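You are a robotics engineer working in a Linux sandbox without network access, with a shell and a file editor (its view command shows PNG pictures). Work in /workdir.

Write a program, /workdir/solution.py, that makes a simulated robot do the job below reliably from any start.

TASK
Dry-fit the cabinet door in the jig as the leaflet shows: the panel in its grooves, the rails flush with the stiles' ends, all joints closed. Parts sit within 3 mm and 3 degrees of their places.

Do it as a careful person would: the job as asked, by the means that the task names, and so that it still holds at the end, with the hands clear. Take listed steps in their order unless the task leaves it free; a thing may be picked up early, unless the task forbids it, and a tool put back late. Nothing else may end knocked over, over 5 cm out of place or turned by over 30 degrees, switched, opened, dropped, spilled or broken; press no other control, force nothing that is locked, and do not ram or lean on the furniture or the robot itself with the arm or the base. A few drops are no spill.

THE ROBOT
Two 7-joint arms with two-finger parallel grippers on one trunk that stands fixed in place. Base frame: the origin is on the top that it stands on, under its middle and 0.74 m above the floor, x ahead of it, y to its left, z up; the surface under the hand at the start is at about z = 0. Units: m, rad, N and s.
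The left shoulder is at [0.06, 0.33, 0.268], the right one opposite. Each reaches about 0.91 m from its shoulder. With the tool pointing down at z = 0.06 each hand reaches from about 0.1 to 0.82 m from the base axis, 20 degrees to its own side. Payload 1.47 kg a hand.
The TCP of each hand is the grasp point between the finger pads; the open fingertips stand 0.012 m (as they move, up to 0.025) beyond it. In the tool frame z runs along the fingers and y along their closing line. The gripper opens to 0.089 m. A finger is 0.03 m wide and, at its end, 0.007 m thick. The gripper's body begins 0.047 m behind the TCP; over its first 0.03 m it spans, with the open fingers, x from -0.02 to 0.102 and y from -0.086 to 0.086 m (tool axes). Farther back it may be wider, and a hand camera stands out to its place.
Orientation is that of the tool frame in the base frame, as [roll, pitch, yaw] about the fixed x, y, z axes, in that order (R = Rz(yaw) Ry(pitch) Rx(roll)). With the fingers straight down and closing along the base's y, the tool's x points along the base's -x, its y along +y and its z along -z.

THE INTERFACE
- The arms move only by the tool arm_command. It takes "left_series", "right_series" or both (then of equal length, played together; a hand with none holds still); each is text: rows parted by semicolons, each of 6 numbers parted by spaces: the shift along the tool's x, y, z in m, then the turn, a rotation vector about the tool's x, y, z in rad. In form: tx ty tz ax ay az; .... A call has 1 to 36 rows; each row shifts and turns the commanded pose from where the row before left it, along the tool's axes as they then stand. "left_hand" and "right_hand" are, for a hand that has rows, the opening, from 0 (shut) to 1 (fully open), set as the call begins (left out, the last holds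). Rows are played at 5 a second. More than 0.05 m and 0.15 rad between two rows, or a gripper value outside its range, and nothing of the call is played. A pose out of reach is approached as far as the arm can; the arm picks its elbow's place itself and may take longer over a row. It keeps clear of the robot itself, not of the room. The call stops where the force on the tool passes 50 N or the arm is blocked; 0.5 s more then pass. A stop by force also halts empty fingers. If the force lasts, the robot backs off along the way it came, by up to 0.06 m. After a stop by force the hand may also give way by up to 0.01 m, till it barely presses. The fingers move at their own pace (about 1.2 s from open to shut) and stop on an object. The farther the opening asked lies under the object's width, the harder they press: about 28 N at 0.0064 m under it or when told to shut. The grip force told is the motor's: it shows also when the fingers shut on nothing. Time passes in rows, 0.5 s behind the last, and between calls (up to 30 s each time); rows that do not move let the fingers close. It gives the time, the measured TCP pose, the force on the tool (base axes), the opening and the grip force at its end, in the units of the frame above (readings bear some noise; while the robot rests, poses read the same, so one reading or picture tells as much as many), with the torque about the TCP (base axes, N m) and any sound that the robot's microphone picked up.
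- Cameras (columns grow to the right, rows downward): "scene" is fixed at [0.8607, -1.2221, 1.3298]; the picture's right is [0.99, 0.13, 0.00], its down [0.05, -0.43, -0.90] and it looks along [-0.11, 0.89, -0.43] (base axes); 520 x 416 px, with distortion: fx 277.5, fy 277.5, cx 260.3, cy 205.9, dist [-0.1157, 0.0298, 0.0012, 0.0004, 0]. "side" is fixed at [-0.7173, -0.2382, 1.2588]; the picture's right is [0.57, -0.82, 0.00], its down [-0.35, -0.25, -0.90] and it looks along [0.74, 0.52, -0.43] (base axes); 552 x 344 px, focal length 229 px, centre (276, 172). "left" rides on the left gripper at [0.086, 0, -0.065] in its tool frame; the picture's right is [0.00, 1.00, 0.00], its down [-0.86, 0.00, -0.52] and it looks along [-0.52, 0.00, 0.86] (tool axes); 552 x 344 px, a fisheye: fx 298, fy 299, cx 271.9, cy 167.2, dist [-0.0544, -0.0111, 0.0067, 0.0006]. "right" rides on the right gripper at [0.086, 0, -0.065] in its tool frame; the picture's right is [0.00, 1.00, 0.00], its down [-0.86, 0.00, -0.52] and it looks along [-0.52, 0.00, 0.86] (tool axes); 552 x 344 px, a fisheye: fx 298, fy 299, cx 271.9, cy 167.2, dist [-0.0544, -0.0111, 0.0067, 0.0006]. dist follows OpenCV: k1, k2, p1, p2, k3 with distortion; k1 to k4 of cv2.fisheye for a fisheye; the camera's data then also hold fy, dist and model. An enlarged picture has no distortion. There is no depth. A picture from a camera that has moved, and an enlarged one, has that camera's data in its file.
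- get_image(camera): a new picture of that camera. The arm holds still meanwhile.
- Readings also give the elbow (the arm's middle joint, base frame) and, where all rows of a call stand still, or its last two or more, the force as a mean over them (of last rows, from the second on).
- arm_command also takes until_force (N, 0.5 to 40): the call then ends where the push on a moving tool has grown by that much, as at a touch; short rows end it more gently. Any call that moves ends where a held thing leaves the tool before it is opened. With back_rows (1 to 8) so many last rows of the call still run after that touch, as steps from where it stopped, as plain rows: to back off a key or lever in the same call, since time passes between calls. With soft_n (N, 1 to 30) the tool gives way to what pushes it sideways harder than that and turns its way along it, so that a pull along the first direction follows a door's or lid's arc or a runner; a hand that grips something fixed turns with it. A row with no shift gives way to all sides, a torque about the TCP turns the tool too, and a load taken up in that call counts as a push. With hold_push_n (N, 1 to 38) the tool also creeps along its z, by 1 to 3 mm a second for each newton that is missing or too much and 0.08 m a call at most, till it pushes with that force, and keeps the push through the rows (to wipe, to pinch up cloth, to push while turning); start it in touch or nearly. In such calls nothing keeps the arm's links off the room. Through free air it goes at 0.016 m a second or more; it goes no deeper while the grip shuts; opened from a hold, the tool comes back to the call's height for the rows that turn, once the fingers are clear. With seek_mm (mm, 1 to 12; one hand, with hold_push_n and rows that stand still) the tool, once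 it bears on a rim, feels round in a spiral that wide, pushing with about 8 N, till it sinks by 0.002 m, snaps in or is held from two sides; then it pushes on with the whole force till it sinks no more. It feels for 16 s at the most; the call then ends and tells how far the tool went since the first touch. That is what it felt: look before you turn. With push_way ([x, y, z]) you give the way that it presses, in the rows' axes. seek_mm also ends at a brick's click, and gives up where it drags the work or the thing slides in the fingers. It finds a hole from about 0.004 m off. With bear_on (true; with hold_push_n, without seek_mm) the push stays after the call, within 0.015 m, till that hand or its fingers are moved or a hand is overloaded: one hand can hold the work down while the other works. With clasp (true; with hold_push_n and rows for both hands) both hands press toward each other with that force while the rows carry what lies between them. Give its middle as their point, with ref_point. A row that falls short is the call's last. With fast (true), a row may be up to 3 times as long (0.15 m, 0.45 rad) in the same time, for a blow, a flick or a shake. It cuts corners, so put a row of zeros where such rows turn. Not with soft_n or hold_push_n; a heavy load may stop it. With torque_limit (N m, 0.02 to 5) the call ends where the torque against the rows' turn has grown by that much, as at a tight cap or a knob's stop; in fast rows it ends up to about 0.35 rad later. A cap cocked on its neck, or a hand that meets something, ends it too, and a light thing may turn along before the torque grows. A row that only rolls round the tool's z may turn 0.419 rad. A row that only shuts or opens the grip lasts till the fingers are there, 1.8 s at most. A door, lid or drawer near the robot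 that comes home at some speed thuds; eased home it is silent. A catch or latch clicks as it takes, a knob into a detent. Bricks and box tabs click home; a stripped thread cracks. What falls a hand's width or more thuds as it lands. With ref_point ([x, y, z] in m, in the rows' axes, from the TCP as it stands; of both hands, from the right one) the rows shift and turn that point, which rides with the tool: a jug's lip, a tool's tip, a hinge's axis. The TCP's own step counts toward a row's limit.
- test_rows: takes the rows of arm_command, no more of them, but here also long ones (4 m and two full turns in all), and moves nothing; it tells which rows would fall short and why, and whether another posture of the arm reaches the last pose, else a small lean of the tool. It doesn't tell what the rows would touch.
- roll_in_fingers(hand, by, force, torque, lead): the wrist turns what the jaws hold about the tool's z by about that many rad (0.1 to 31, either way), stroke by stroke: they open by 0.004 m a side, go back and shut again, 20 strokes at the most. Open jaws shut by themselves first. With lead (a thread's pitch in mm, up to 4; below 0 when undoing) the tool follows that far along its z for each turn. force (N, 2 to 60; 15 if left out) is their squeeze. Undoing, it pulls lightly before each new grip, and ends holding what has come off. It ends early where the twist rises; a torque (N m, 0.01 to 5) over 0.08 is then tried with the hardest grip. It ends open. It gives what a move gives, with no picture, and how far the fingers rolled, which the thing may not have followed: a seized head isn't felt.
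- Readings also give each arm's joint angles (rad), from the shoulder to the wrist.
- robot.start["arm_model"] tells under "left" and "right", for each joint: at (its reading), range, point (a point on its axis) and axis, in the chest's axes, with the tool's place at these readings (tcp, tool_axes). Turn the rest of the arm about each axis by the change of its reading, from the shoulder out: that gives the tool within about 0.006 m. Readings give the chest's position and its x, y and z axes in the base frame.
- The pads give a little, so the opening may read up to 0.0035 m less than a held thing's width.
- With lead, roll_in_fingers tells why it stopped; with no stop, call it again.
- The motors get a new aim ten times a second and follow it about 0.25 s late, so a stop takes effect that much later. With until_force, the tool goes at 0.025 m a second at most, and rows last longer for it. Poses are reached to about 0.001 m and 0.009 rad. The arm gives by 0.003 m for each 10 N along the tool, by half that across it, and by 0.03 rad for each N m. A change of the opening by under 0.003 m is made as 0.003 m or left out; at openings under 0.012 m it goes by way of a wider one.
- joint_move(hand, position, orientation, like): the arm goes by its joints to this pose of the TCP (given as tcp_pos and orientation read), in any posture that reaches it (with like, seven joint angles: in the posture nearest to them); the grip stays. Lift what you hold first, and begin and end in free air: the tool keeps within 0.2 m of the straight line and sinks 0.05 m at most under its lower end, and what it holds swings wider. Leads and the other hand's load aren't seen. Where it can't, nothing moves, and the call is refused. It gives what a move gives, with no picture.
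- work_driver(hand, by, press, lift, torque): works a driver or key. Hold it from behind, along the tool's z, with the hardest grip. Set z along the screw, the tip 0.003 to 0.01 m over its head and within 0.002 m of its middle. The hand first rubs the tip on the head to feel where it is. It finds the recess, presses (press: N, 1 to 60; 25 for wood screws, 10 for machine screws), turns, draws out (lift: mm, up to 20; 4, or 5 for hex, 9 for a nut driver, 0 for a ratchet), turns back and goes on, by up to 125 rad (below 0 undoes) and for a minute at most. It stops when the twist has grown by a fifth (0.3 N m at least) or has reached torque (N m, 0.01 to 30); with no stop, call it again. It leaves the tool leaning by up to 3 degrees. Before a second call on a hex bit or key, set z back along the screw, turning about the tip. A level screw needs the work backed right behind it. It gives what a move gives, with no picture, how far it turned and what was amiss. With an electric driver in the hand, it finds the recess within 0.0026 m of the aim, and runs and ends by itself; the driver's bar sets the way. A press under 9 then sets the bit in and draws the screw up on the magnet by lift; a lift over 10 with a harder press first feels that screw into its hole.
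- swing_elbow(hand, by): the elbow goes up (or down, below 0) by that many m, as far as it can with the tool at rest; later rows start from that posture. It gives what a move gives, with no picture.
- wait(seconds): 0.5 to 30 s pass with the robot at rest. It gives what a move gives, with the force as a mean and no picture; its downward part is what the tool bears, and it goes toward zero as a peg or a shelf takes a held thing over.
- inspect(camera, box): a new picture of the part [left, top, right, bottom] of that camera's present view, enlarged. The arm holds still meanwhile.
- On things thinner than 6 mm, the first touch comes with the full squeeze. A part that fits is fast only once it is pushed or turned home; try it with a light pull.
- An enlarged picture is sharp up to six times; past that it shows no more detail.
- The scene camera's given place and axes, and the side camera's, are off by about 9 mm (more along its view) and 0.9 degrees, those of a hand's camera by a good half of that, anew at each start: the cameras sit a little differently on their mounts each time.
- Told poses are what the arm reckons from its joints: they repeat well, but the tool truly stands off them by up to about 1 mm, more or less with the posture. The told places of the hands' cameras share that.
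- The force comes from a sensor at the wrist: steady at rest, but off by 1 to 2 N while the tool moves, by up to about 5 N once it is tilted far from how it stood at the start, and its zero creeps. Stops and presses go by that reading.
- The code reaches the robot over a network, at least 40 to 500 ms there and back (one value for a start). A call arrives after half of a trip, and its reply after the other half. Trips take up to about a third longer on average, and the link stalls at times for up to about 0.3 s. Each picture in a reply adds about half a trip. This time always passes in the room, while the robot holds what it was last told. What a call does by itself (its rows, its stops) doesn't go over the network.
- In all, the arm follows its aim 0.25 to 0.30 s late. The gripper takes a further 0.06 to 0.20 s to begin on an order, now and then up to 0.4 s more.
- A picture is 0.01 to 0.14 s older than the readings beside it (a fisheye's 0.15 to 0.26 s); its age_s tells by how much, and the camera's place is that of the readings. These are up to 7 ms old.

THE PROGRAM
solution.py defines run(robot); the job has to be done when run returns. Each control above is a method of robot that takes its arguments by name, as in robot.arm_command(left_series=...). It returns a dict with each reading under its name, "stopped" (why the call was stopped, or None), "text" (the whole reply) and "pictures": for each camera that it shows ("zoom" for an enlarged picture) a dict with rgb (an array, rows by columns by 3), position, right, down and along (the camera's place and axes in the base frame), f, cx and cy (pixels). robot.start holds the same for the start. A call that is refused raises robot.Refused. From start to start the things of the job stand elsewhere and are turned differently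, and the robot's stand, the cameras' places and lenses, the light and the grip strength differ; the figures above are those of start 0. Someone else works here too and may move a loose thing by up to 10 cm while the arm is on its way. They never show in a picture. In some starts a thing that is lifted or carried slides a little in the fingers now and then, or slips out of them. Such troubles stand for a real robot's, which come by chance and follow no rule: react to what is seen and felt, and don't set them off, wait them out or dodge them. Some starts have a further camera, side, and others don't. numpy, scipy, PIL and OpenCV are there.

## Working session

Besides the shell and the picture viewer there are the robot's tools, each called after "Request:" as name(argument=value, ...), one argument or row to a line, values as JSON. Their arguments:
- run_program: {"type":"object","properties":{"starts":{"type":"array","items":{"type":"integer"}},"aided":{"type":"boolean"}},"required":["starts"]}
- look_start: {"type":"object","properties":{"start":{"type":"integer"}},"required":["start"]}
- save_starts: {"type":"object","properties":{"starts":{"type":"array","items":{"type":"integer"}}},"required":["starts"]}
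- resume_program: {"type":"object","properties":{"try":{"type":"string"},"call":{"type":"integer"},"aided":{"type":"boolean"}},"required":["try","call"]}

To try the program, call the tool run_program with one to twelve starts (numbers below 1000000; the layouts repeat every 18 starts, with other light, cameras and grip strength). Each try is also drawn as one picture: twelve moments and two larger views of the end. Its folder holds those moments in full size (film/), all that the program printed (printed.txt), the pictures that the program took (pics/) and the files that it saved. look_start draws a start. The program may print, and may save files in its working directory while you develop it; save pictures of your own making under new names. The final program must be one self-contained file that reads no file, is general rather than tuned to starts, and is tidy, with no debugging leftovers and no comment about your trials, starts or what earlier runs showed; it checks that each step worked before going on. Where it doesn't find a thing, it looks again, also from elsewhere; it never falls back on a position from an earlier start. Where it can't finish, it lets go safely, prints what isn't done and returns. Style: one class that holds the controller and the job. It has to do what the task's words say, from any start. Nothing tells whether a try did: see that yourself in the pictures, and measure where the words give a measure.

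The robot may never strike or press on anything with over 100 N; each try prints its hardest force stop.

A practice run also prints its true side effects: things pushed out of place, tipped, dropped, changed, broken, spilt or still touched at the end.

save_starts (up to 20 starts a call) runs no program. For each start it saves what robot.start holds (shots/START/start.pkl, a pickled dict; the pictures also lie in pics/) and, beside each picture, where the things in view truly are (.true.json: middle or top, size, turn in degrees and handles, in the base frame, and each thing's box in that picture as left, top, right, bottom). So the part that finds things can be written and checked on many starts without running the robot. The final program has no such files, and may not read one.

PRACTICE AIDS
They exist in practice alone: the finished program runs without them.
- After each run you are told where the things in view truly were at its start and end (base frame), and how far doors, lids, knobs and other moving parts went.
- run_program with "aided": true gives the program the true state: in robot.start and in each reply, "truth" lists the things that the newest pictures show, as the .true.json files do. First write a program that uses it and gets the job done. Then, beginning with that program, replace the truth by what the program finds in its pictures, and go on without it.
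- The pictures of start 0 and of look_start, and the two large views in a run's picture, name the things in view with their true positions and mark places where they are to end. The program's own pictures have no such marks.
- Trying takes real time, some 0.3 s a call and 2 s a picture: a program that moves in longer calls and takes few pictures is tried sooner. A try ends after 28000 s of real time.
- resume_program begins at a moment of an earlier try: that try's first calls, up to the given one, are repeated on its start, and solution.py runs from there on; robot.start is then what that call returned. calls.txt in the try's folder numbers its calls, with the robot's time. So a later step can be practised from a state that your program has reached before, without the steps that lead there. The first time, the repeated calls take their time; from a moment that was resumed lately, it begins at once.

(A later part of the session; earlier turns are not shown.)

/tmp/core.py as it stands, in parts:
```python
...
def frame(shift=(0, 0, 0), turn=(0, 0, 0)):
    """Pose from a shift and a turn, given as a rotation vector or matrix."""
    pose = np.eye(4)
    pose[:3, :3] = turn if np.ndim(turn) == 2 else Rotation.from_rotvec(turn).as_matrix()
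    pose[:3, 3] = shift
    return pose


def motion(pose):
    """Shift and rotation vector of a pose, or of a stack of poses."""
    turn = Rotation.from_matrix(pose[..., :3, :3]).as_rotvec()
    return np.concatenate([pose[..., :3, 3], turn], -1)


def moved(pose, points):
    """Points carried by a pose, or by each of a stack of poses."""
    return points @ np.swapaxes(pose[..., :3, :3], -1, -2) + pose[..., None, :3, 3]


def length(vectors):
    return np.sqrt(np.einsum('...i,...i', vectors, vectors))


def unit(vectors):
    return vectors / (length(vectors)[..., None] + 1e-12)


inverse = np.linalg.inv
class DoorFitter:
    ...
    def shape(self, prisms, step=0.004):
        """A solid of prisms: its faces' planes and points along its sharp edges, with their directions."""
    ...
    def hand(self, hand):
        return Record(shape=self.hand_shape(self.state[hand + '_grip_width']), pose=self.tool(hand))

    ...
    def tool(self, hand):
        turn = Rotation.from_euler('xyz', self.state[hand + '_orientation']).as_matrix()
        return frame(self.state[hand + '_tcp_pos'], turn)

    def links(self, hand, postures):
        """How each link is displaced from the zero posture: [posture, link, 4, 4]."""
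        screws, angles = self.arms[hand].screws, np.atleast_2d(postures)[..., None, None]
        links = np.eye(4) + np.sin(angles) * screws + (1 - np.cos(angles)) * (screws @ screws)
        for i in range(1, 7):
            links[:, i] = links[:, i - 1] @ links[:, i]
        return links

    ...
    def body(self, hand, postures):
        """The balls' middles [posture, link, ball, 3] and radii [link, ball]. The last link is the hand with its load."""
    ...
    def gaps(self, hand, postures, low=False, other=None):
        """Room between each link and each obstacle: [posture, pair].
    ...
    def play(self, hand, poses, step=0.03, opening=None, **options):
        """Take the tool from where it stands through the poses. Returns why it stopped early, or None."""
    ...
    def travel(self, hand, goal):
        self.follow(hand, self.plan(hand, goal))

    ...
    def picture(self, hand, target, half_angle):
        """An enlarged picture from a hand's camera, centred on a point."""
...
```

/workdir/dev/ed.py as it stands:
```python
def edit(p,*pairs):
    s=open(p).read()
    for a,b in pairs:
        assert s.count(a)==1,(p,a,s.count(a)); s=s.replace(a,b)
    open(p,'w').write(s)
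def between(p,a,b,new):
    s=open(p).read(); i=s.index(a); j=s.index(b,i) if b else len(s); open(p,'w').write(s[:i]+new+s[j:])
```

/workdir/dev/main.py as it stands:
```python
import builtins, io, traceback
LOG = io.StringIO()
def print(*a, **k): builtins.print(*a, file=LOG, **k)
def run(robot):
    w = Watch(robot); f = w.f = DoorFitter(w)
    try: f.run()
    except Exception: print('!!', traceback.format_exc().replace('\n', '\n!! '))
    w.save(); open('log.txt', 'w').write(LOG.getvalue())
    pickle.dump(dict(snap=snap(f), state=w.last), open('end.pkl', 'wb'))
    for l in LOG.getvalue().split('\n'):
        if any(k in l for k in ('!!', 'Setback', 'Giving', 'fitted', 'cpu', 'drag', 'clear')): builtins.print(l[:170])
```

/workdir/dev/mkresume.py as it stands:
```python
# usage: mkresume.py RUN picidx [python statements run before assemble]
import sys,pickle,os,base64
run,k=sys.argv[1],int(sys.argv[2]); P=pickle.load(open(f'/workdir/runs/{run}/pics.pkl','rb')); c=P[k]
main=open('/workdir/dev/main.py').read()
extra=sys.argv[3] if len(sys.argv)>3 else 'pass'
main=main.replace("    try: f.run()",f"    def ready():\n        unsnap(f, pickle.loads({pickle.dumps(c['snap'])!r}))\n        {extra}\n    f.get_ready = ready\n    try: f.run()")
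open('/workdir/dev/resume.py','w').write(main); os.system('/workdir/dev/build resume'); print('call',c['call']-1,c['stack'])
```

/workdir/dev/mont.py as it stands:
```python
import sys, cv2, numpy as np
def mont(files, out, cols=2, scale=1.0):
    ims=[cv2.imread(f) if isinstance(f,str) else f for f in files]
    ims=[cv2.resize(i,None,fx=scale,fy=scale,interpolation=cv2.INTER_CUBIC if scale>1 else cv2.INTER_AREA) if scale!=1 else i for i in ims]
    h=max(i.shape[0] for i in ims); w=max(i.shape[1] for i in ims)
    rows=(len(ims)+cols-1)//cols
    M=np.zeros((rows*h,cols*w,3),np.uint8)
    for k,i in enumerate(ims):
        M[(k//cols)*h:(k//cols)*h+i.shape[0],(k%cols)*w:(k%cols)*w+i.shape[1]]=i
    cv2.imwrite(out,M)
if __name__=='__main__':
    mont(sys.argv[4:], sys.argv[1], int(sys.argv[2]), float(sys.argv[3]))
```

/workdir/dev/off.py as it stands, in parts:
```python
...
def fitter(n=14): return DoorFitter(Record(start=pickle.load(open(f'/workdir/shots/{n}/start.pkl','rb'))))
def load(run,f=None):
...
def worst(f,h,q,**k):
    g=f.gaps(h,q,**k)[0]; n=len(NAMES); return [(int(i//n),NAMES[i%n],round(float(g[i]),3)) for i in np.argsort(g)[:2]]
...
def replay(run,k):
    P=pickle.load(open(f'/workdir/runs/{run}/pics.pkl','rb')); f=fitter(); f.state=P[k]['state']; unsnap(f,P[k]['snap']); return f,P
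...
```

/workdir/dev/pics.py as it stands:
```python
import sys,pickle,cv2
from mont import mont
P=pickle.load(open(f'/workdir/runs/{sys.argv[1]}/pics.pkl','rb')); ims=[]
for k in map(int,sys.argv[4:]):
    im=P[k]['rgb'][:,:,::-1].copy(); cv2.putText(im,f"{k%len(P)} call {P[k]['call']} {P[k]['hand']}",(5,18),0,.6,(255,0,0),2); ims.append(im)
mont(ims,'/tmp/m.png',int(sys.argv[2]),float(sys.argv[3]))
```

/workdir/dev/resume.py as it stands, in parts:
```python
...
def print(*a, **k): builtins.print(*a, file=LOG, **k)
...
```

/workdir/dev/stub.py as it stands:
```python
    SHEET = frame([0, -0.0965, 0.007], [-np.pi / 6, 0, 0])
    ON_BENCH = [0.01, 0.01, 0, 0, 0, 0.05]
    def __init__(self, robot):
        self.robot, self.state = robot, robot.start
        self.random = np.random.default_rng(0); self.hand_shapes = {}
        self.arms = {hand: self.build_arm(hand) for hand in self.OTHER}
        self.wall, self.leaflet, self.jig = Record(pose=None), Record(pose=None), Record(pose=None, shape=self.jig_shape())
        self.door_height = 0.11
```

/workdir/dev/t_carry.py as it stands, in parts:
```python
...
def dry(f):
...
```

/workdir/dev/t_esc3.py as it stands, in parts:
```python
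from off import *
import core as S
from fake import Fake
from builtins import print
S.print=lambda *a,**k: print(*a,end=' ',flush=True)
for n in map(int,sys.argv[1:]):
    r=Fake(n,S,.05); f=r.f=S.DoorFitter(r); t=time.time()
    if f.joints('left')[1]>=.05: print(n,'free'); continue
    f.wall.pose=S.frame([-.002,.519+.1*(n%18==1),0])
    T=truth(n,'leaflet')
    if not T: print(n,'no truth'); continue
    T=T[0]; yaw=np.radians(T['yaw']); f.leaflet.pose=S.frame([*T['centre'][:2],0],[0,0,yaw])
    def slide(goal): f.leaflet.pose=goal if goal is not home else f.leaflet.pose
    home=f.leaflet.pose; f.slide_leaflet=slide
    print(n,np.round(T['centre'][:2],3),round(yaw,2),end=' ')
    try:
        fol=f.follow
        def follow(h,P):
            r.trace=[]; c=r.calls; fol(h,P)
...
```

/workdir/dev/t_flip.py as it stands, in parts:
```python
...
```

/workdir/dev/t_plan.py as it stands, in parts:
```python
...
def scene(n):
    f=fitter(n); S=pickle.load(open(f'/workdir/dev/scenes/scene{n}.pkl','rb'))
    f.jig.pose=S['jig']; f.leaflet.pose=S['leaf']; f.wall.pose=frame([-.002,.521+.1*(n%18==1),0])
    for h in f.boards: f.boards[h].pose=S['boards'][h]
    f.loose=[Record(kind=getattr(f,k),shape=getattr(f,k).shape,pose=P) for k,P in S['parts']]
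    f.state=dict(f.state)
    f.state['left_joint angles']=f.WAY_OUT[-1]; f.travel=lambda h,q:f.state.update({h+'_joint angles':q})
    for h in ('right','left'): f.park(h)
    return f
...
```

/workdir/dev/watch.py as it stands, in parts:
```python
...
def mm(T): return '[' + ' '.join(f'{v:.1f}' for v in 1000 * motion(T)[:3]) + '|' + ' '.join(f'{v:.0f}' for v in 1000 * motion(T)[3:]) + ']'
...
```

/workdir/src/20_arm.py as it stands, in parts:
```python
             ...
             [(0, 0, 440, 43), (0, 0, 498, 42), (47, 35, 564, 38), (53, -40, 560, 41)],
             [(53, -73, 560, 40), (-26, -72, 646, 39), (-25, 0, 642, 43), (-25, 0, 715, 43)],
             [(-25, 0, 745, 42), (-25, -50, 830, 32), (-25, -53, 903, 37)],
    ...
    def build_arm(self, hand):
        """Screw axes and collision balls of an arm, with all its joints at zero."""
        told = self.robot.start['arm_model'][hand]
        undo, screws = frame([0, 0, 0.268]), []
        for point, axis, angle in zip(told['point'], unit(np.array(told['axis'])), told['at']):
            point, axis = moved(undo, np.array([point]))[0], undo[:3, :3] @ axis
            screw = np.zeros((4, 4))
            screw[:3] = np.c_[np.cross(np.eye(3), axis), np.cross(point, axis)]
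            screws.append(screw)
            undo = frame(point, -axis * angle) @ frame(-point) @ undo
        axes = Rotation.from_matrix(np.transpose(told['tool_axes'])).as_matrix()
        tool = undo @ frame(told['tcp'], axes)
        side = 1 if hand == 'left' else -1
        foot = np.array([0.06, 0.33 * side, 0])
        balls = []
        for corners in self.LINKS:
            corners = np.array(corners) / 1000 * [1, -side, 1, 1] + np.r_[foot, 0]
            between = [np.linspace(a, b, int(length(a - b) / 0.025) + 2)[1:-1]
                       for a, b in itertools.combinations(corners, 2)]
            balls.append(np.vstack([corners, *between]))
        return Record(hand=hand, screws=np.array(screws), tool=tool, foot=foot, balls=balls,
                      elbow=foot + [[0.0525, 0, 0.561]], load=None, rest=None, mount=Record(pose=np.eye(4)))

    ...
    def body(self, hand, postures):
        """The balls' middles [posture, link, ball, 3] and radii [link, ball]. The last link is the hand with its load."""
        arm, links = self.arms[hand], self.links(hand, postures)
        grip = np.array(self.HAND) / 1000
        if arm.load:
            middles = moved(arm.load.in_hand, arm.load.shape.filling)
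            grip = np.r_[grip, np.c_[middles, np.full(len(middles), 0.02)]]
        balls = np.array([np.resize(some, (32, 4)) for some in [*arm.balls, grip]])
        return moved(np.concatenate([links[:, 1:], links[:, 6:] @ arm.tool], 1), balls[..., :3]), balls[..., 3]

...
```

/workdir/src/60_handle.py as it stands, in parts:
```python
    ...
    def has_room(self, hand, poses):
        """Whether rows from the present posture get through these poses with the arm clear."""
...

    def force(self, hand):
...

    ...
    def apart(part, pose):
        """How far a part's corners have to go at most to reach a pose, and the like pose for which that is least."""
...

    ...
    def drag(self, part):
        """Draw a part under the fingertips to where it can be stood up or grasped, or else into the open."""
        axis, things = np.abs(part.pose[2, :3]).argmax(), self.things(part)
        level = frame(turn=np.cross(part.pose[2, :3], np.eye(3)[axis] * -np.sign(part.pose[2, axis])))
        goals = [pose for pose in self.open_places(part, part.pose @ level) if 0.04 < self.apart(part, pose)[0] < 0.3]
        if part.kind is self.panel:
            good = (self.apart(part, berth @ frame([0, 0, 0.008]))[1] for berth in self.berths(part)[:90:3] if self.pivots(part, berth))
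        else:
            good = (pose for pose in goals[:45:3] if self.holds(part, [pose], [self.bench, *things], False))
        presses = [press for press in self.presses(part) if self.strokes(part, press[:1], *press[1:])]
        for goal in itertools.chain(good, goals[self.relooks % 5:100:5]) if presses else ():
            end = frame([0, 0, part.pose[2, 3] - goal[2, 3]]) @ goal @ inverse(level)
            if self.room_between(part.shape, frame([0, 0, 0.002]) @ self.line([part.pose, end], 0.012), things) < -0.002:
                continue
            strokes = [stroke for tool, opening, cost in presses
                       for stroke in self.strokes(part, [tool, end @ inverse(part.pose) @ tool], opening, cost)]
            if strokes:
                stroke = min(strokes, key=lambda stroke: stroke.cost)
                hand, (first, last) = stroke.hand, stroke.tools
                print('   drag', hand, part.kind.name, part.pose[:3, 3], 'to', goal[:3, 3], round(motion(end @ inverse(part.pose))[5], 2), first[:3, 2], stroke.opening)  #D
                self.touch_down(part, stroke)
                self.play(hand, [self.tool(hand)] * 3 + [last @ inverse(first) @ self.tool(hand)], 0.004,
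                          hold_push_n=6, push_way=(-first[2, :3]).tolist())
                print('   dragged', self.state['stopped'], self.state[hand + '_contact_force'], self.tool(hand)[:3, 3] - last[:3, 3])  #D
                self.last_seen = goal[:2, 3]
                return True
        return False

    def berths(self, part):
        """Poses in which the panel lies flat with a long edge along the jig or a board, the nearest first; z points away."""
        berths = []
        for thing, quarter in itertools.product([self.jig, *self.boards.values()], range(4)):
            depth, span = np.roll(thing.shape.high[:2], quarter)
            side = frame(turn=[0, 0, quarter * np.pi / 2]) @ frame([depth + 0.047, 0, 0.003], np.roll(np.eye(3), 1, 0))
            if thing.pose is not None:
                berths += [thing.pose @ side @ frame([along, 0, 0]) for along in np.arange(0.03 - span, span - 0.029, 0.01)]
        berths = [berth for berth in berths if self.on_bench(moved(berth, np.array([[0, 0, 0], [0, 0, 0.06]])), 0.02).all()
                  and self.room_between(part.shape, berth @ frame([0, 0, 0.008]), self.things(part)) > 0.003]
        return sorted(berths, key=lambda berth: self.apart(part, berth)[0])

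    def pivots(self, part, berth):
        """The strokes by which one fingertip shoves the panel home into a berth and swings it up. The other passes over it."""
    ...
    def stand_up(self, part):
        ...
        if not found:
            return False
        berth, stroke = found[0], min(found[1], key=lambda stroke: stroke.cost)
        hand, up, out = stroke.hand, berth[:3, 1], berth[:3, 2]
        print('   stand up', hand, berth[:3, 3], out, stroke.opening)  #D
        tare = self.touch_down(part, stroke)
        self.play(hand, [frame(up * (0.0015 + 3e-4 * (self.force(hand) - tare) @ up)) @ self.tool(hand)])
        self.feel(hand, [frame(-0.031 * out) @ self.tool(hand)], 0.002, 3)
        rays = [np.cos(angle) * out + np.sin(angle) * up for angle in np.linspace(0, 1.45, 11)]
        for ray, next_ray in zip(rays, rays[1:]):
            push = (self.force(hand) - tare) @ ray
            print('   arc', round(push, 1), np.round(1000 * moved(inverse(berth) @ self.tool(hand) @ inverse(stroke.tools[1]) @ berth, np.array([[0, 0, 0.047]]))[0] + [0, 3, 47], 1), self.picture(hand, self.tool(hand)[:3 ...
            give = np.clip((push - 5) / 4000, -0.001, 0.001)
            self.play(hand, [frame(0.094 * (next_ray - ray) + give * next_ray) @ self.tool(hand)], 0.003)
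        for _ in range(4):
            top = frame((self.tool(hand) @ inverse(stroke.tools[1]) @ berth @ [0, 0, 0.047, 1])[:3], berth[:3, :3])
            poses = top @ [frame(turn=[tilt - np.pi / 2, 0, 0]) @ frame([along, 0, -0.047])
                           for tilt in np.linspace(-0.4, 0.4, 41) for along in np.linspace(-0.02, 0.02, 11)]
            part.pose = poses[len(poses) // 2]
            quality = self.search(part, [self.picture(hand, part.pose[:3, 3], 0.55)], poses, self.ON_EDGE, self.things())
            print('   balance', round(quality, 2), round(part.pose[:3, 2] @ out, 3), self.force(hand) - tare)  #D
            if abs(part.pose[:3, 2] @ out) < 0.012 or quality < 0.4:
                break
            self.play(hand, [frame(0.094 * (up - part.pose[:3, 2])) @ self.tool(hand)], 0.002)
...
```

View /tmp/m.png

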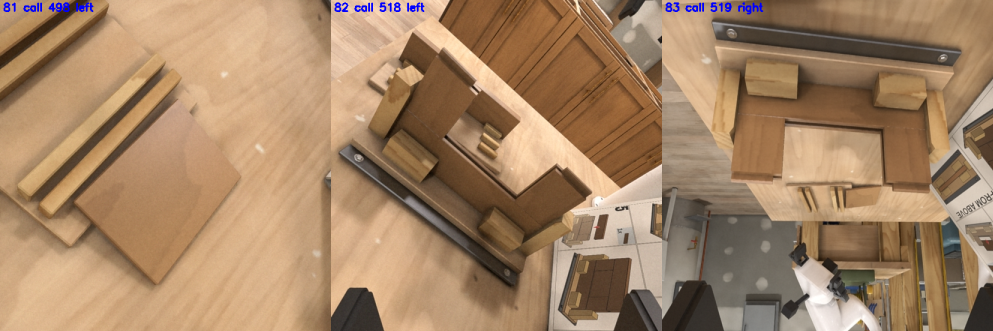

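Request:
resume_program(
  try="024_start7",
  call=497,
  aided=true,
)

```text
start 7: the program ran to its end; ended at 4027 s after 1800 calls; force stops 0; side effects: none; picture: runs/025_start7/film.png
truly, at the start (base frame, m): door jig middle [0.477, -0.062, 0.055], turned 173.0 degrees; grooved stile middle [0.485, -0.388, 0.029], turned 167.0 degrees; tenoned rail middle [0.604, 0.239, 0.047], turned -56.0 degrees; tenoned rail middle [0.491, 0.42, 0.042], turned -86.0 degrees; thin door panel middle [0.456, 0.387, 0.056], turned 94.0 degrees; grooved stile middle [0.547, -0.285, 0.038], turned -177.0 degrees; leaflet middle [0.169, 0.016, 0.133], turned 88.0 degrees; stile board middle [0.545, -0.25, 0.011], turned 93.0 degrees; rail board middle [0.505, 0.39, 0.012], turned 94.0 degrees
truly, at the end (base frame, m): door jig middle [0.477, -0.062, 0.055], turned 173.0 degrees; grooved stile middle [0.477, -0.062, 0.049], turned 173.0 degrees; tenoned rail middle [0.385, -0.05, 0.115], turned -8.0 degrees; tenoned rail middle [0.568, -0.074, 0.115], turned 172.0 degrees; thin door panel middle [0.383, 0.393, 0.003], turned 94.0 degrees; grooved stile middle [0.547, -0.285, 0.038], turned -177.0 degrees; rail board middle [0.515, 0.394, 0.012], turned 94.0 degrees; stile board middle [0.545, -0.25, 0.011], turned 93.0 degrees; leaflet middle [0.171, 0.016, 0.133], turned 87.0 degrees
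   drag left panel [0.3925 0.3835 0.0062] to [0.3625 0.3978 0.003 ] 0.06 [-0.3315 -0.0077 -0.9434] 0.08
   dragged None [1.1, -0.5, 2.1] [ 0.0005 -0.0006 -0.0004]
!! 841 swing_elbow the left forearm leant on something, up to 14 N [1.801, 1.286, -2.311, 2.7, 0.883, 1.525, 0.634]
!! 842 wait the left forearm leant on something, up to 14 N [1.801, 1.286, -2.311, 2.7, 0.883, 1.525, 0.634]
!! 844 arm_command the left forearm leant on something, up to 12 N [1.801, 1.286, -2.311, 2.7, 0.881, 1.525, 0.634]
!! 845 wait the left forearm leant on something, up to 8 N [1.801, 1.286, -2.311, 2.7, 0.881, 1.525, 0.634]
!! 846 arm_command the left forearm leant on something, up to 10 N [1.777, 1.173, -1.642, 2.906, 1.52, 1.138, 0.496]
!! Traceback (most recent call last):
!!   File "solution.py", line 1779, in run
!!     try: f.run()
!!          ~~~~~^^
!!   File "solution.py", line 1729, in run
!!     self.assemble()
!!     ~~~~~~~~~~~~~^^
!!   File "solution.py", line 1715, in assemble
!!     self.fill(empty[0])
!!     ~~~~~~~~~^^^^^^^^^^
!!   File "solution.py", line 1678, in fill
!!     self.examine(part)
!!     ~~~~~~~~~~~~^^^^^^
!!   File "solution.py", line 1000, in examine
!!     views = self.views_of(hand, middle, [(0, -0.19, 0.29), (0.17, 0, 0.3), (0, 0.19, 0.29)],
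!!                           half_angle=0.18 + length(part.kind.size))
!!   File "solution.py", line 645, in views_of
!!     if self.aim(hand, np.array(target, float), near, upright):
!!        ~~~~~~~~^^^^^^^^^^^^^^^^^^^^^^^^^^^^^^^^^^^^^^^^^^^^^^
!!   File "solution.py", line 632, in aim
!!     self.travel(hand, best)
!!     ~~~~~~~~~~~^^^^^^^^^^^^
!!   File "solution.py", line 543, in travel
!!     self.follow(hand, self.plan(hand, goal))
!!     ~~~~~~~~~~~^^^^^^^^^^^^^^^^^^^^^^^^^^^^^
!!   File "solution.py", line 561, in follow
!!     self.swing(hand, path[count])
!!     ~~~~~~~~~~^^^^^^^^^^^^^^^^^^^
!!   File "solution.py", line 540, in swing
!!     self.state = self.robot.swing_elbow(hand=hand, by=float(rise))
!!                  ~~~~~~~~~~~~~~~~~~~~~~^^^^^^^^^^^^^^^^^^^^^^^^^^^
!!   File "solution.py", line 1756, in f
!!     assert s.n < MAX_CALLS
!!            ^^^^^^^^^^^^^^^
!! AssertionError
!! 
cpu 126 calls 1800 pics 236
```

```bash
cd /workdir && grep -v '^!!' runs/025_start7/log.txt | cut -c1-170 | head -80
```

```text
<0><1><2>   examine panel 0.78 [0.6 1.2 -0.7|13 -1 8]
24 panel None None
   drag left panel [0.3925 0.3835 0.0062] to [0.3625 0.3978 0.003 ] 0.06 [-0.3315 -0.0077 -0.9434] 0.08
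<3>   sight left 0.89 [0.3 -0.6 0.9|0 0 0]
   touch left [-0.1 0.7 -4.1|-2 -2 2] [-0.2  0.   0.8]
   dragged None [1.1, -0.5, 2.1] [ 0.0005 -0.0006 -0.0004]
<4><5><6><7>   find panel [0.8, 0.79, 0.77]
<8><9><10>   examine panel 0.72 [0.2 -3.1 -1.2|-7 -2 8]
120 panel None None
   stand up left [0.3733 0.3868 0.003 ] [-0.9952 -0.0979 -0.    ] 0.058333333333333334
<11>   sight left 0.82 [-0.3 0.4 -0.7|-0 0 -0]
   touch left [0.5 0.2 -0.1|1 2 2] [ 0.6 -0.3  0.3]
<12>   arc 0.1 [-0.9  3.  90.7] 
<13>   arc -0.5 [-0.7 16.1 88.6] 
<14>   arc -0.2 [-0.3 29.9 84.8] 
<15>   arc -0.1 [-0.9 41.5 78.9] 
<16>   arc -0.4 [-0.3 53.3 71.3] 
<17>   arc -0.5 [-0.3 63.  62.4] 
<18>   arc -0.2 [-0.5 72.2 52. ] 
<19>   arc -0.5 [-1.2 79.3 40.2] 
<20>   arc -0.2 [-0.2 84.6 27.8] 
<21>   arc -0.3 [-0.7 88.7 15. ] 
<22>   balance 0.35 0.406 [ 0.  -0.2 -0.4]
<23><24><25><26>   find panel [0.8, 0.8, 0.76]
<27><28><29>   examine panel 0.8 [1.1 4.3 1.2|15 3 -13]
265 panel None None
   stand up left [0.3743 0.3894 0.003 ] [-0.9961 -0.0882 -0.    ] 0.058333333333333334
<30>   sight left 0.81 [-1.2 -0.3 0.4|0 -0 0]
   touch left [-1.1 -0.2 -0.6|1 -1 -5] [ 0.1 -0.3  0.5]
<31>   arc 1.2 [ 0.9  2.8 90.7] 
<32>   arc 0.3 [ 1.  16.8 89.1] 
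<33>   arc 0.5 [ 0.9 29.5 84.6] 
<34>   arc 0.3 [ 0.6 41.8 79.1] 
<35>   arc 0.1 [ 1.  53.4 71.4] 
<36>   arc 0.6 [ 0.3 63.8 62.9] 
<37>   arc 0.4 [ 0.5 72.7 52.1] 
<38>   arc 0.2 [ 0.6 79.4 40.1] 
<39>   arc -0.0 [ 0.6 84.9 28. ] 
<40>   arc 0.4 [ 0.1 88.6 14.7] 
<41>   balance 0.31 0.383 [-0.2 -0.3  0.5]
<42><43><44><45>   find panel [0.78, 0.77, 0.76]
<46><47><48>   examine panel 0.79 [0.7 4.2 1.2|26 3 -20]
419 panel None None
   stand up left [0.3744 0.3885 0.003 ] [-0.9956 -0.0936 -0.    ] 0.058333333333333334
<49>   sight left 0.81 [-1.0 -0.2 0.4|-0 -0 0]
   touch left [-0.1 0.2 -0.3|-5 -2 1] [0.2 0.  0.4]
<50>   arc 0.1 [ 0.   3.1 91.1] 
<51>   arc 0.2 [ 0.2 16.5 88.8] 
<52>   arc -0.1 [ 0.4 30.1 84.2] 
<53>   arc 0.2 [ 0.1 41.7 79.4] 
<54>   arc 0.1 [ 0.5 53.7 71.8] 
<55>   arc 0.1 [ 0.5 63.6 62.6] 
<56>   arc 0.1 [ 0.2 72.6 52.5] 
<57>   arc -0.2 [ 0.4 79.9 40.7] 
<58>   arc 0.1 [ 0.6 85.7 28.4] 
<59>   arc 0.1 [ 0.4 88.7 15.4] 
<60>   balance 0.35 0.415 [-0.1  0.2 -0.1]
<61><62><63><64>   find panel [0.79, 0.78, 0.78]
<65><66><67>   examine panel 0.72 [1.1 -3.8 -1.1|14 -1 12]
558 panel None None
   stand up left [0.3752 0.3891 0.003 ] [-0.9959 -0.0908 -0.    ] 0.058333333333333334
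<68>   sight left 0.85 [-1.0 0.2 -0.5|-0 0 -0]
   touch left [-0.5 -0.3 -0.3|-1 0 -1] [-0.1 -0.2  0.4]
<69>   arc 0.1 [ 0.2  3.3 91.7] 
<70>   arc 0.1 [-0.  16.3 89.4] 
<71>   arc 0.1 [ 0.1 29.7 85.1] 
<72>   arc 0.1 [-0.2 42.1 80. ] 
<73>   arc -0.0 [-0.3 53.4 72.3] 
<74>   arc 0.1 [-0.6 63.2 63.3] 
<75>   arc 0.1 [-0.3 72.4 53.2] 
<76>   arc 0.0 [-0.5 79.2 41. ] 
<77>   arc 0.1 [-0.3 85.  28.5] 
<78>   arc -0.1 [-0.1 88.6 15.3] 
<79>   balance 0.27 0.057 [-0.1 -0.1 -0.1]
<80><81><82><83>   find panel [0.78, 0.78, 0.77]
<84><85><86>   examine panel 0.76 [0.9 -4.1 -1.6|15 -0 15]
696 panel None None
   stand up left [0.3759 0.3903 0.003 ] [-0.9966 -0.0828 -0.    ] 0.058333333333333334
<87>   sight left 0.83 [-0.5 0.3 -0.3|0 0 -0]
   touch left [0.4 -0.2 -0.3|4 -2 0] [0.4 0.  0.5]
```

```bash
cd /workdir && dev/py dev/pics.py 025_start7 4 0.55 3 8 11 12 13 14 16 22
```

```text
(no output)
```

View /tmp/m.png

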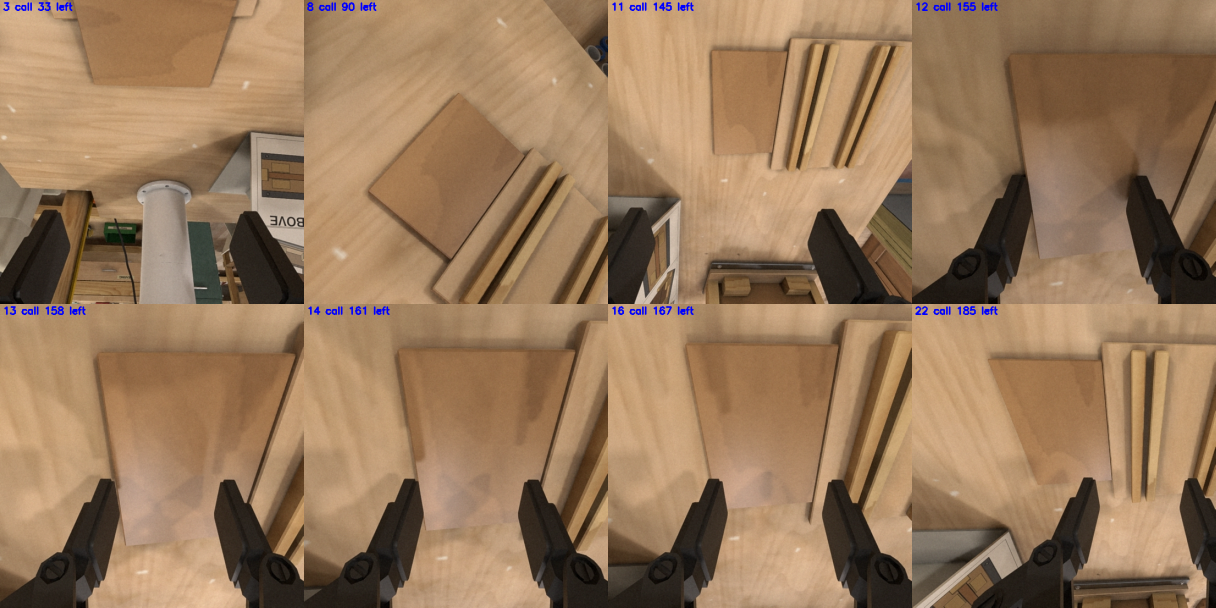

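```bash
cd /workdir && head -3 runs/025_start7/calls.txt && tail -1 runs/025_start7/calls.txt && python3 - <<'E'
import sys; sys.path.insert(0,'dev')
from ed import *
p='src/60_handle.py'
between(p,'    def berths(self, part):','        berths = [berth for berth in berths if self.on_bench','''    def berths(self, part):
        """Poses in which the panel lies flat with a long edge along the jig's side, the nearest first; z points away."""
        berths = [self.jig.pose @ frame(turn=[0, 0, yaw]) @ frame([along, -0.117, 0.003], [np.pi / 2, 0, 0])
                  for yaw in (0, np.pi) for along in np.linspace(-0.1, 0.1, 11)]
''')
edit(p,("""            good = (self.apart(part, berth @ frame([0, 0, 0.008]))[1] for berth in self.berths(part)[:90:3] if self.pivots(part, berth))
""","""            good = [self.apart(part, berth @ frame([0, 0, 0.008]))[1] for berth in self.berths(part) if self.pivots(part, berth)]
            good += sorted(goals, key=lambda pose: length((pose - good[0])[:3, 3])) if good else []
"""),
("hold_push_n=6, push_way=(-first","hold_push_n=5, push_way=(-first"))
between(p,"        rays = [np.cos(angle) * out","        for _ in range(4):\n            top =","""        tool = self.tool(hand)
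        print('   home', self.force(hand) - tare, mm(inverse(stroke.tools[1]) @ tool), self.picture(hand, tool[:3, 3] - [0, 0, 0.04], 0.55) and '')  #D
        arc = [frame(0.094 * ((np.cos(angle) - 1) * out + np.sin(angle) * up)) @ tool for angle in 1.5 * np.linspace(0, 1, 33) ** 1.5]
        self.play(hand, [tool] * 3 + arc, hold_push_n=4, push_way=(unit(-out - 0.6 * up) @ tool[:3, :3]).tolist())
        print('   arc', self.state['stopped'], self.force(hand) - tare, (self.tool(hand) - arc[-1])[:3, 3] @ berth[:3, :3])  #D
""")
edit('dev/mkresume.py',("f.get_ready = ready\\n","f.get_ready = ready; globals()['MAX_CALLS'] = {os.environ.get('CALLS',300)}\\n"))
E
cat > /tmp/t3.py <<'E'
from t_flip import *
f,P=replay('025_start7',10); k=dry(f); core.print=print
f.touch_down=lambda part,stroke:(f.travel(stroke.hand,stroke.posture),print('   room',f.has_room(stroke.hand,stroke.tools),round(stroke.cost,1)),f.play(stroke.hand,stroke.tools[:1]),np.zeros(3))[-1]
part=[p for p in f.loose if p.kind is f.panel][0]; print(part.pose); t=time.time()
print([[s.hand[0]+str(round(s.opening*1000)) for s in f.pivots(part,b)] for b in f.berths(part)])
print(f.drag(part),time.time()-t)
print(worst(f,'left',np.array([1.801, 1.286, -2.311, 2.7, 0.883, 1.525, 0.634])),worst(f,'left',np.array([1.777, 1.173, -1.642, 2.906, 1.52, 1.138, 0.496])))
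T=pickle.load(open('runs/025_start7/trace.pkl','rb'))
for n,c,s,st in T:
    if 836<n<849: print(n,c,s['left_joint angles'],s['left_tcp_pos'],s['left_elbow'],st[-4:])
E
dev/py /tmp/t3.py
```

```text
1 6.6 s arm_command
2 10.7 s arm_command
3 11.8 s wait
2297 4027.0 s arm_command
[[-0.0924 -0.0062  0.9957  0.3741]
 [ 0.9957  0.0041  0.0924  0.3906]
 [-0.0047  1.      0.0058  0.0065]
 [ 0.      0.      0.      1.    ]]
[['r25', 'r25'], ['r25', 'r25'], ['r25', 'r25'], ['r25', 'r25', 'r58', 'r58'], ['r25', 'l25', 'r25', 'r58', 'l58', 'r58'], ['r25', 'l25', 'r25', 'r58', 'l58', 'r58'], ['l25', 'r58', 'l58', 'r58'], ['l25', 'r58', 'l58', 'r58'], ['l25'], ['l25'], ['l25']]
   drag left panel [0.3741 0.3906 0.0065] to [0.39   0.12   0.0027] -0.0 [-0.329   0.2741 -0.9036] 0.08
   room True 12.0
   dragged None [1.0, 0.1, 2.9] [-0.  0.  0.]
True 6.203713893890381
[(2, 'rod', 0.018), (2, 'mast', 0.047)] [(6, 'loose', -0.109), (5, 'loose', -0.047)]
837 arm_command [1.712, 1.339, -2.26, 2.665, 0.885, 1.546, 0.641] [0.3307, 0.4016, 0.2085] [0.0609, 0.0499, 0.3679] ['touch_down', 'travel', 'follow', 'play']
838 arm_command [1.731, 1.332, -2.279, 2.676, 0.899, 1.559, 0.623] [0.3312, 0.3943, 0.2086] [0.0551, 0.051, 0.3701] ['touch_down', 'travel', 'follow', 'play']
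839 swing_elbow [1.731, 1.332, -2.279, 2.676, 0.897, 1.559, 0.623] [0.331, 0.3944, 0.2085] [0.0551, 0.051, 0.3701] ['touch_down', 'travel', 'follow', 'swing']
840 arm_command [1.759, 1.332, -2.3, 2.697, 0.913, 1.571, 0.602] [0.3291, 0.3855, 0.2068] [0.047, 0.0511, 0.3711] ['touch_down', 'travel', 'follow', 'play']
841 swing_elbow [1.801, 1.286, -2.311, 2.7, 0.883, 1.525, 0.634] [0.3294, 0.3857, 0.2071] [0.0359, 0.057, 0.3841] ['touch_down', 'travel', 'follow', 'swing']
842 wait [1.801, 1.286, -2.311, 2.7, 0.883, 1.525, 0.634] [0.3294, 0.3857, 0.207] [0.0359, 0.057, 0.3841] ['stand_up', 'touch_down', 'sight', 'picture']
844 arm_command [1.801, 1.286, -2.311, 2.7, 0.881, 1.525, 0.634] [0.3294, 0.3857, 0.2071] [0.0359, 0.057, 0.3841] ['stand_up', 'touch_down', 'grip', 'play']
845 wait [1.801, 1.286, -2.311, 2.7, 0.881, 1.525, 0.634] [0.3294, 0.3857, 0.2071] [0.0359, 0.057, 0.3841] ['<genexpr>', 'stand_up', 'touch_down', 'force']
846 arm_command [1.777, 1.173, -1.642, 2.906, 1.52, 1.138, 0.496] [0.3287, 0.3856, 0.0328] [0.0562, 0.0561, 0.385] ['stand_up', 'touch_down', 'feel', 'play']
847 arm_command [1.759, 1.164, -1.606, 2.901, 1.553, 1.124, 0.483] [0.3294, 0.3854, 0.0258] [0.061, 0.056, 0.3849] ['stand_up', 'touch_down', 'feel', 'play']
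848 wait [1.761, 1.166, -1.606, 2.902, 1.553, 1.124, 0.483] [0.3293, 0.3855, 0.0258] [0.061, 0.056, 0.3849] ['<genexpr>', 'stand_up', 'touch_down', 'force']
```

```bash
cd /workdir && cat > /tmp/t3.py <<'E'
from off import *
from builtins import print
f,P=replay('025_start7',10)
T=pickle.load(open('runs/025_start7/trace.pkl','rb'))
Q=np.array([s['left_joint angles'] for n,c,s,st in T]); N=np.array([t[0] for t in T])
G=f.gaps('left',Q,low=True).reshape(len(Q),7,-1)
print(motion(f.wall.pose))
rod=moved(f.wall.pose,np.linspace([0,-.374,.46],[0,0,.46],75))
for i in np.argsort(G[:,2,5])[:40:2].tolist()+[list(N).index(k) for k in (840,841,846,847)]:
    L=f.links('left',Q[i])[0]; mid,rad=f.body('left',Q[i]); d=cdist(rod,mid[0,2])-rad[2]; a,b=np.unravel_index(d.argmin(),d.shape)
    print(N[i],Q[i][:4],G[i,1:4,5],G[i,1:4,3],a,np.round(1000*(moved(inverse(L[3]),rod[a:a+1])[0]-f.arms['left'].foot)*[1,-1,1]))
E
dev/py /tmp/t3.py
```

```text
[ 0.0048  0.5263  0.     -0.     -0.     -0.01  ]
841 [ 1.801  1.286 -2.311  2.7  ] [0.0695 0.0179 0.06  ] [0.0732 0.0469 0.06  ] 0 [  57. -109.  626.]
844 [ 1.801  1.286 -2.311  2.7  ] [0.0695 0.0179 0.06  ] [0.0732 0.0469 0.06  ] 0 [  57. -109.  626.]
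1267 [ 1.789  1.293 -2.311  2.697] [0.0733 0.0206 0.06  ] [0.0743 0.0468 0.06  ] 0 [  58. -111.  626.]
1270 [ 1.789  1.293 -2.309  2.697] [0.0734 0.0207 0.06  ] [0.0744 0.0469 0.06  ] 0 [  58. -112.  626.]
1072 [ 1.789  1.244 -2.395  1.977] [0.0521 0.0237 0.06  ] [0.0828 0.0532 0.06  ] 0 [ 94. -97. 605.]
290 [ 1.791  1.316 -2.314  2.705] [0.0816 0.0237 0.06  ] [0.0679 0.0421 0.06  ] 0 [  55. -115.  631.]
1713 [ 1.77   1.29  -2.297  2.686] [0.0749 0.0241 0.06  ] [0.0805 0.0502 0.06  ] 0 [  62. -114.  624.]
1716 [ 1.77   1.29  -2.297  2.686] [0.0749 0.0241 0.06  ] [0.0805 0.0502 0.06  ] 0 [  62. -114.  624.]
1074 [ 1.789  1.246 -2.395  1.977] [0.0528 0.0241 0.06  ] [0.0823 0.0528 0.06  ] 0 [ 94. -97. 605.]
287 [ 1.789  1.318 -2.314  2.705] [0.0826 0.0243 0.06  ] [0.068 0.042 0.06 ] 0 [  55. -115.  631.]
1572 [ 1.784  1.311 -2.304  2.698] [0.0808 0.0247 0.06  ] [0.0714 0.0443 0.06  ] 0 [  57. -116.  629.]
1575 [ 1.782  1.309 -2.302  2.698] [0.0804 0.0247 0.06  ] [0.0725 0.045  0.06  ] 0 [  58. -116.  629.]
429 [ 1.784  1.319 -2.313  2.704] [0.0835 0.0252 0.06  ] [0.069  0.0424 0.06  ] 0 [  55. -116.  631.]
981 [ 1.78   1.312 -2.306  2.697] [0.0816 0.0252 0.06  ] [0.0721 0.0445 0.06  ] 0 [  58. -116.  629.]
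978 [ 1.78   1.312 -2.306  2.697] [0.0816 0.0252 0.06  ] [0.0721 0.0445 0.06  ] 0 [  58. -116.  629.]
425 [ 1.784  1.319 -2.313  2.702] [0.0835 0.0253 0.06  ] [0.069  0.0424 0.06  ] 0 [  56. -116.  631.]
427 [ 1.782  1.318 -2.311  2.702] [0.0834 0.0255 0.06  ] [0.0699 0.0429 0.06  ] 0 [  56. -117.  631.]
144 [ 1.798  1.332 -2.314  2.709] [0.087  0.0257 0.06  ] [0.0623 0.0384 0.06  ] 0 [  52. -117.  634.]
147 [ 1.798  1.333 -2.314  2.709] [0.0874 0.0259 0.06  ] [0.0621 0.0382 0.06  ] 0 [  52. -117.  635.]
1571 [ 1.766  1.306 -2.293  2.688] [0.0814 0.0274 0.06  ] [0.0779 0.048  0.06  ] 0 [  62. -118.  627.]
840 [ 1.759  1.332 -2.3    2.697] [0.09   0.0318 0.06  ] [0.0733 0.0438 0.06  ] 0 [  60. -123.  632.]
841 [ 1.801  1.286 -2.311  2.7  ] [0.0695 0.0179 0.06  ] [0.0732 0.0469 0.06  ] 0 [  57. -109.  626.]
846 [ 1.777  1.173 -1.642  2.906] [0.0707 0.0451 0.06  ] [0.0794 0.06   0.06  ] 0 [ 128. -106.  591.]
847 [ 1.759  1.164 -1.606  2.901] [0.0733 0.0491 0.06  ] [0.0853 0.06   0.06  ] 0 [ 135. -104.  589.]
```

```bash
cd /workdir && python3 - <<'E'
import sys; sys.path.insert(0,'dev')
from ed import *
edit('src/20_arm.py',("[(53, -73, 560, 40), (-26, -72, 646, 39),","[(53, -73, 560, 40), (36, -87, 607, 36), (-26, -72, 646, 39),"),
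("int(length(a - b) / 0.025) + 2)[1:-1]","int(length(a - b) / 0.032) + 2)[1:-1]"))
E
dev/py -c "
from off import *
f=fitter(); print([len(b) for b in f.arms['left'].balls], len(f.stile.shape.filling), len(f.panel.shape.filling))" ; dev/py -c "
from off import *
from builtins import print
f=fitter(); print([len(b) for b in f.arms['left'].balls], len(f.stile.shape.filling), len(f.panel.shape.filling))"
```

```text
[19, 19, 34, 13, 17, 4] 16 15
[19, 19, 34, 13, 17, 4] 16 15
```

```bash
cd /workdir && sed -i 's|int(length(a - b) / 0.032) + 2|int(length(a - b) / 0.025) + 2|; s|np.resize(some, (32, 4))|np.resize(some, (max(map(len, arm.balls)), 4))|' src/20_arm.py && dev/py -c "
from off import *
from builtins import print
f=fitter(); print([len(b) for b in f.arms['left'].balls])"; (dev/py dev/t_esc3.py 0 1 2 > /tmp/a.txt & dev/py dev/t_esc3.py 5 6 14 > /tmp/b.txt; wait; cat /tmp/a.txt /tmp/b.txt); CALLS=330 dev/py dev/mkresume.py 025_start7 10; sed -n '617p' runs/025_start7/calls.txt
```

```text
[24, 25, 42, 14, 19, 5]
0 [0.197 0.043] 1.4 shift 0.1 0.015 25 (1, 'rod', 0.015) 106 | 0.06 1 (2, 'rod', 0.06) 0 | 27
1 [0.19  0.045] 1.71 shift 0.08 0.015 14 (1, 'rod', 0.015) 78 | 0.06 1 (2, 'rod', 0.06) 0 | 21
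2 [ 0.184 -0.006] 1.62 shift 0.06 0.015 24 (1, 'rod', 0.015) 134 | 0.06 1 (2, 'rod', 0.06) 0 | 28
5 [0.174 0.041] 1.55 shift 0.11 0.016 23 (1, 'rod', 0.016) 114 | 0.06 1 (2, 'rod', 0.06) 0 | 25
6 [0.165 0.003] 1.52 shift 0.08 0.016 22 (1, 'rod', 0.015) 139 | 0.06 1 (2, 'rod', 0.06) 0 | 33
14 [ 0.186 -0.047] 1.5 shift 0.0 0.014 7 (1, 'rod', 0.013) 2 | 0.06 1 (2, 'rod', 0.06) 0 | 13
call 119 ['<module>', 'run', 'run', 'assemble', 'fill', 'examine', 'views_of']
617 1368.3 s inspect
```

Request:
resume_program(
  try="025_start7",
  call=616,
  aided=true,
)

```text
start 7: the program ran to its end; ended at 2045 s after 330 calls; force stops 0; side effects: none; picture: runs/026_start7/film.png
truly, at the start (base frame, m): door jig middle [0.477, -0.062, 0.055], turned 173.0 degrees; grooved stile middle [0.485, -0.388, 0.029], turned 167.0 degrees; tenoned rail middle [0.604, 0.239, 0.047], turned -56.0 degrees; tenoned rail middle [0.491, 0.42, 0.042], turned -86.0 degrees; thin door panel middle [0.456, 0.387, 0.056], turned 94.0 degrees; grooved stile middle [0.547, -0.285, 0.038], turned -177.0 degrees; leaflet middle [0.169, 0.016, 0.133], turned 88.0 degrees; stile board middle [0.545, -0.25, 0.011], turned 93.0 degrees; rail board middle [0.505, 0.39, 0.012], turned 94.0 degrees
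truly, at the end (base frame, m): door jig middle [0.477, -0.062, 0.055], turned 173.0 degrees; grooved stile middle [0.477, -0.062, 0.049], turned 173.0 degrees; tenoned rail middle [0.385, -0.05, 0.115], turned -8.0 degrees; tenoned rail middle [0.568, -0.074, 0.115], turned 172.0 degrees; thin door panel middle [0.426, 0.121, 0.003], turned 113.0 degrees; grooved stile middle [0.547, -0.285, 0.038], turned -177.0 degrees; stile board middle [0.545, -0.25, 0.011], turned 93.0 degrees
   drag left panel [0.373  0.3907 0.0032] to [0.39   0.12   0.0027] 0.0 [-0.3201  0.2824 -0.9043] 0.08
   dragged None [1.3, 0.8, 4.7] [ 0.0011 -0.0015  0.0011]
   drag right panel [0.384  0.1275 0.0022] to [0.3956 0.0759 0.003 ] 1.13 [ 0.0832 -0.0418 -0.9957] 0.08
   dragged None [0.3, 1.5, 5.1] [-0.001   0.0015  0.0005]
   drag right panel [0.3818 0.1086 0.0022] to [0.43   0.12   0.0027] -0.0 [-0.0442 -0.1004 -0.994 ] 0.08
   dragged None [-1.5, -0.9, 5.1] [-0.003   0.0006  0.0009]
<20><21><22>!! Traceback (most recent call last):
!!   File "solution.py", line 1775, in run
!!     try: f.run()
!!          ~~~~~^^
!!   File "solution.py", line 1725, in run
!!     self.assemble()
!!     ~~~~~~~~~~~~~^^
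!!   File "solution.py", line 1710, in assemble
!!     self.find_missing_parts()
!!     ~~~~~~~~~~~~~~~~~~~~~~~^^
!!   File "solution.py", line 994, in find_missing_parts
!!     self.survey(place)
!!     ~~~~~~~~~~~^^^^^^^
!!   File "solution.py", line 976, in survey
!!     views = self.views_of(hand, [*middle, 0.03], half_angle=0.55, offsets=[
!!         (0.03, 0.21 * side, 0.4), (0.22, 0, 0.4), (0.01, -0.22 * side, 0.4), (-0.13, -0.04 * side, 0.44)])
!!   File "solution.py", line 645, in views_of
!!     if self.aim(hand, np.array(target, float), near, upright):
!!        ~~~~~~~~^^^^^^^^^^^^^^^^^^^^^^^^^^^^^^^^^^^^^^^^^^^^^^
!!   File "solution.py", line 632, in aim
!!     self.travel(hand, best)
!!     ~~~~~~~~~~~^^^^^^^^^^^^
!!   File "solution.py", line 543, in travel
!!     self.follow(hand, self.plan(hand, goal))
!!     ~~~~~~~~~~~^^^^^^^^^^^^^^^^^^^^^^^^^^^^^
!!   File "solution.py", line 561, in follow
!!     self.swing(hand, path[count])
!!     ~~~~~~~~~~^^^^^^^^^^^^^^^^^^^
!!   File "solution.py", line 540, in swing
!!     self.state = self.robot.swing_elbow(hand=hand, by=float(rise))
!!                  ~~~~~~~~~~~~~~~~~~~~~~^^^^^^^^^^^^^^^^^^^^^^^^^^^
!!   File "solution.py", line 1752, in f
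!!     assert s.n < MAX_CALLS
!!            ^^^^^^^^^^^^^^^
!! AssertionError
!! 
cpu 53 calls 330 pics 23
```

```bash
cd /workdir && R=$(ls -d runs/* | tail -1) && echo $R && grep -v '^!!' $R/log.txt | cut -c1-170 | head -60
```

```text
runs/026_start7
<0><1><2>   examine panel 0.73 [0.2 -3.2 -1.1|-10 -3 7]
51 panel None None
   drag left panel [0.373  0.3907 0.0032] to [0.39   0.12   0.0027] 0.0 [-0.3201  0.2824 -0.9043] 0.08
<3>   sight left 0.87 [0.1 0.6 0.3|-0 0 -0]
   touch left [1.0 -0.1 -0.4|1 -3 2] [0.4 0.2 0.8]
   dragged None [1.3, 0.8, 4.7] [ 0.0011 -0.0015  0.0011]
<4><5><6><7>   find panel [0.8, 0.8, 0.8]
<8><9><10>   examine panel 0.71 [1.3 1.7 -0.1|13 -5 -14]
172 panel None None
   drag right panel [0.384  0.1275 0.0022] to [0.3956 0.0759 0.003 ] 1.13 [ 0.0832 -0.0418 -0.9957] 0.08
<11>   sight right 0.67 [-0.6 -0.4 -1.7|-0 0 -0]
   touch right [-0.7 -0.8 -1.4|0 1 -1] [0.3 0.1 0.8]
   dragged None [0.3, 1.5, 5.1] [-0.001   0.0015  0.0005]
<12><13><14><15>   find panel [0.79, 0.79, 0.79]
<16><17><18>   examine panel 0.69 [-0.8 -3.9 -0.7|31 22 0]
246 panel None None
   drag right panel [0.3818 0.1086 0.0022] to [0.43   0.12   0.0027] -0.0 [-0.0442 -0.1004 -0.994 ] 0.08
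<19>   sight right 0.62 [0.5 0.2 -0.0|-0 -0 0]
   touch right [-1.0 -1.7 -1.6|1 -0 -1] [-0.4 -0.3  0.7]
   dragged None [-1.5, -0.9, 5.1] [-0.003   0.0006  0.0009]
<20><21><22>!! Traceback (most recent call last):
cpu 53 calls 330 pics 23
```

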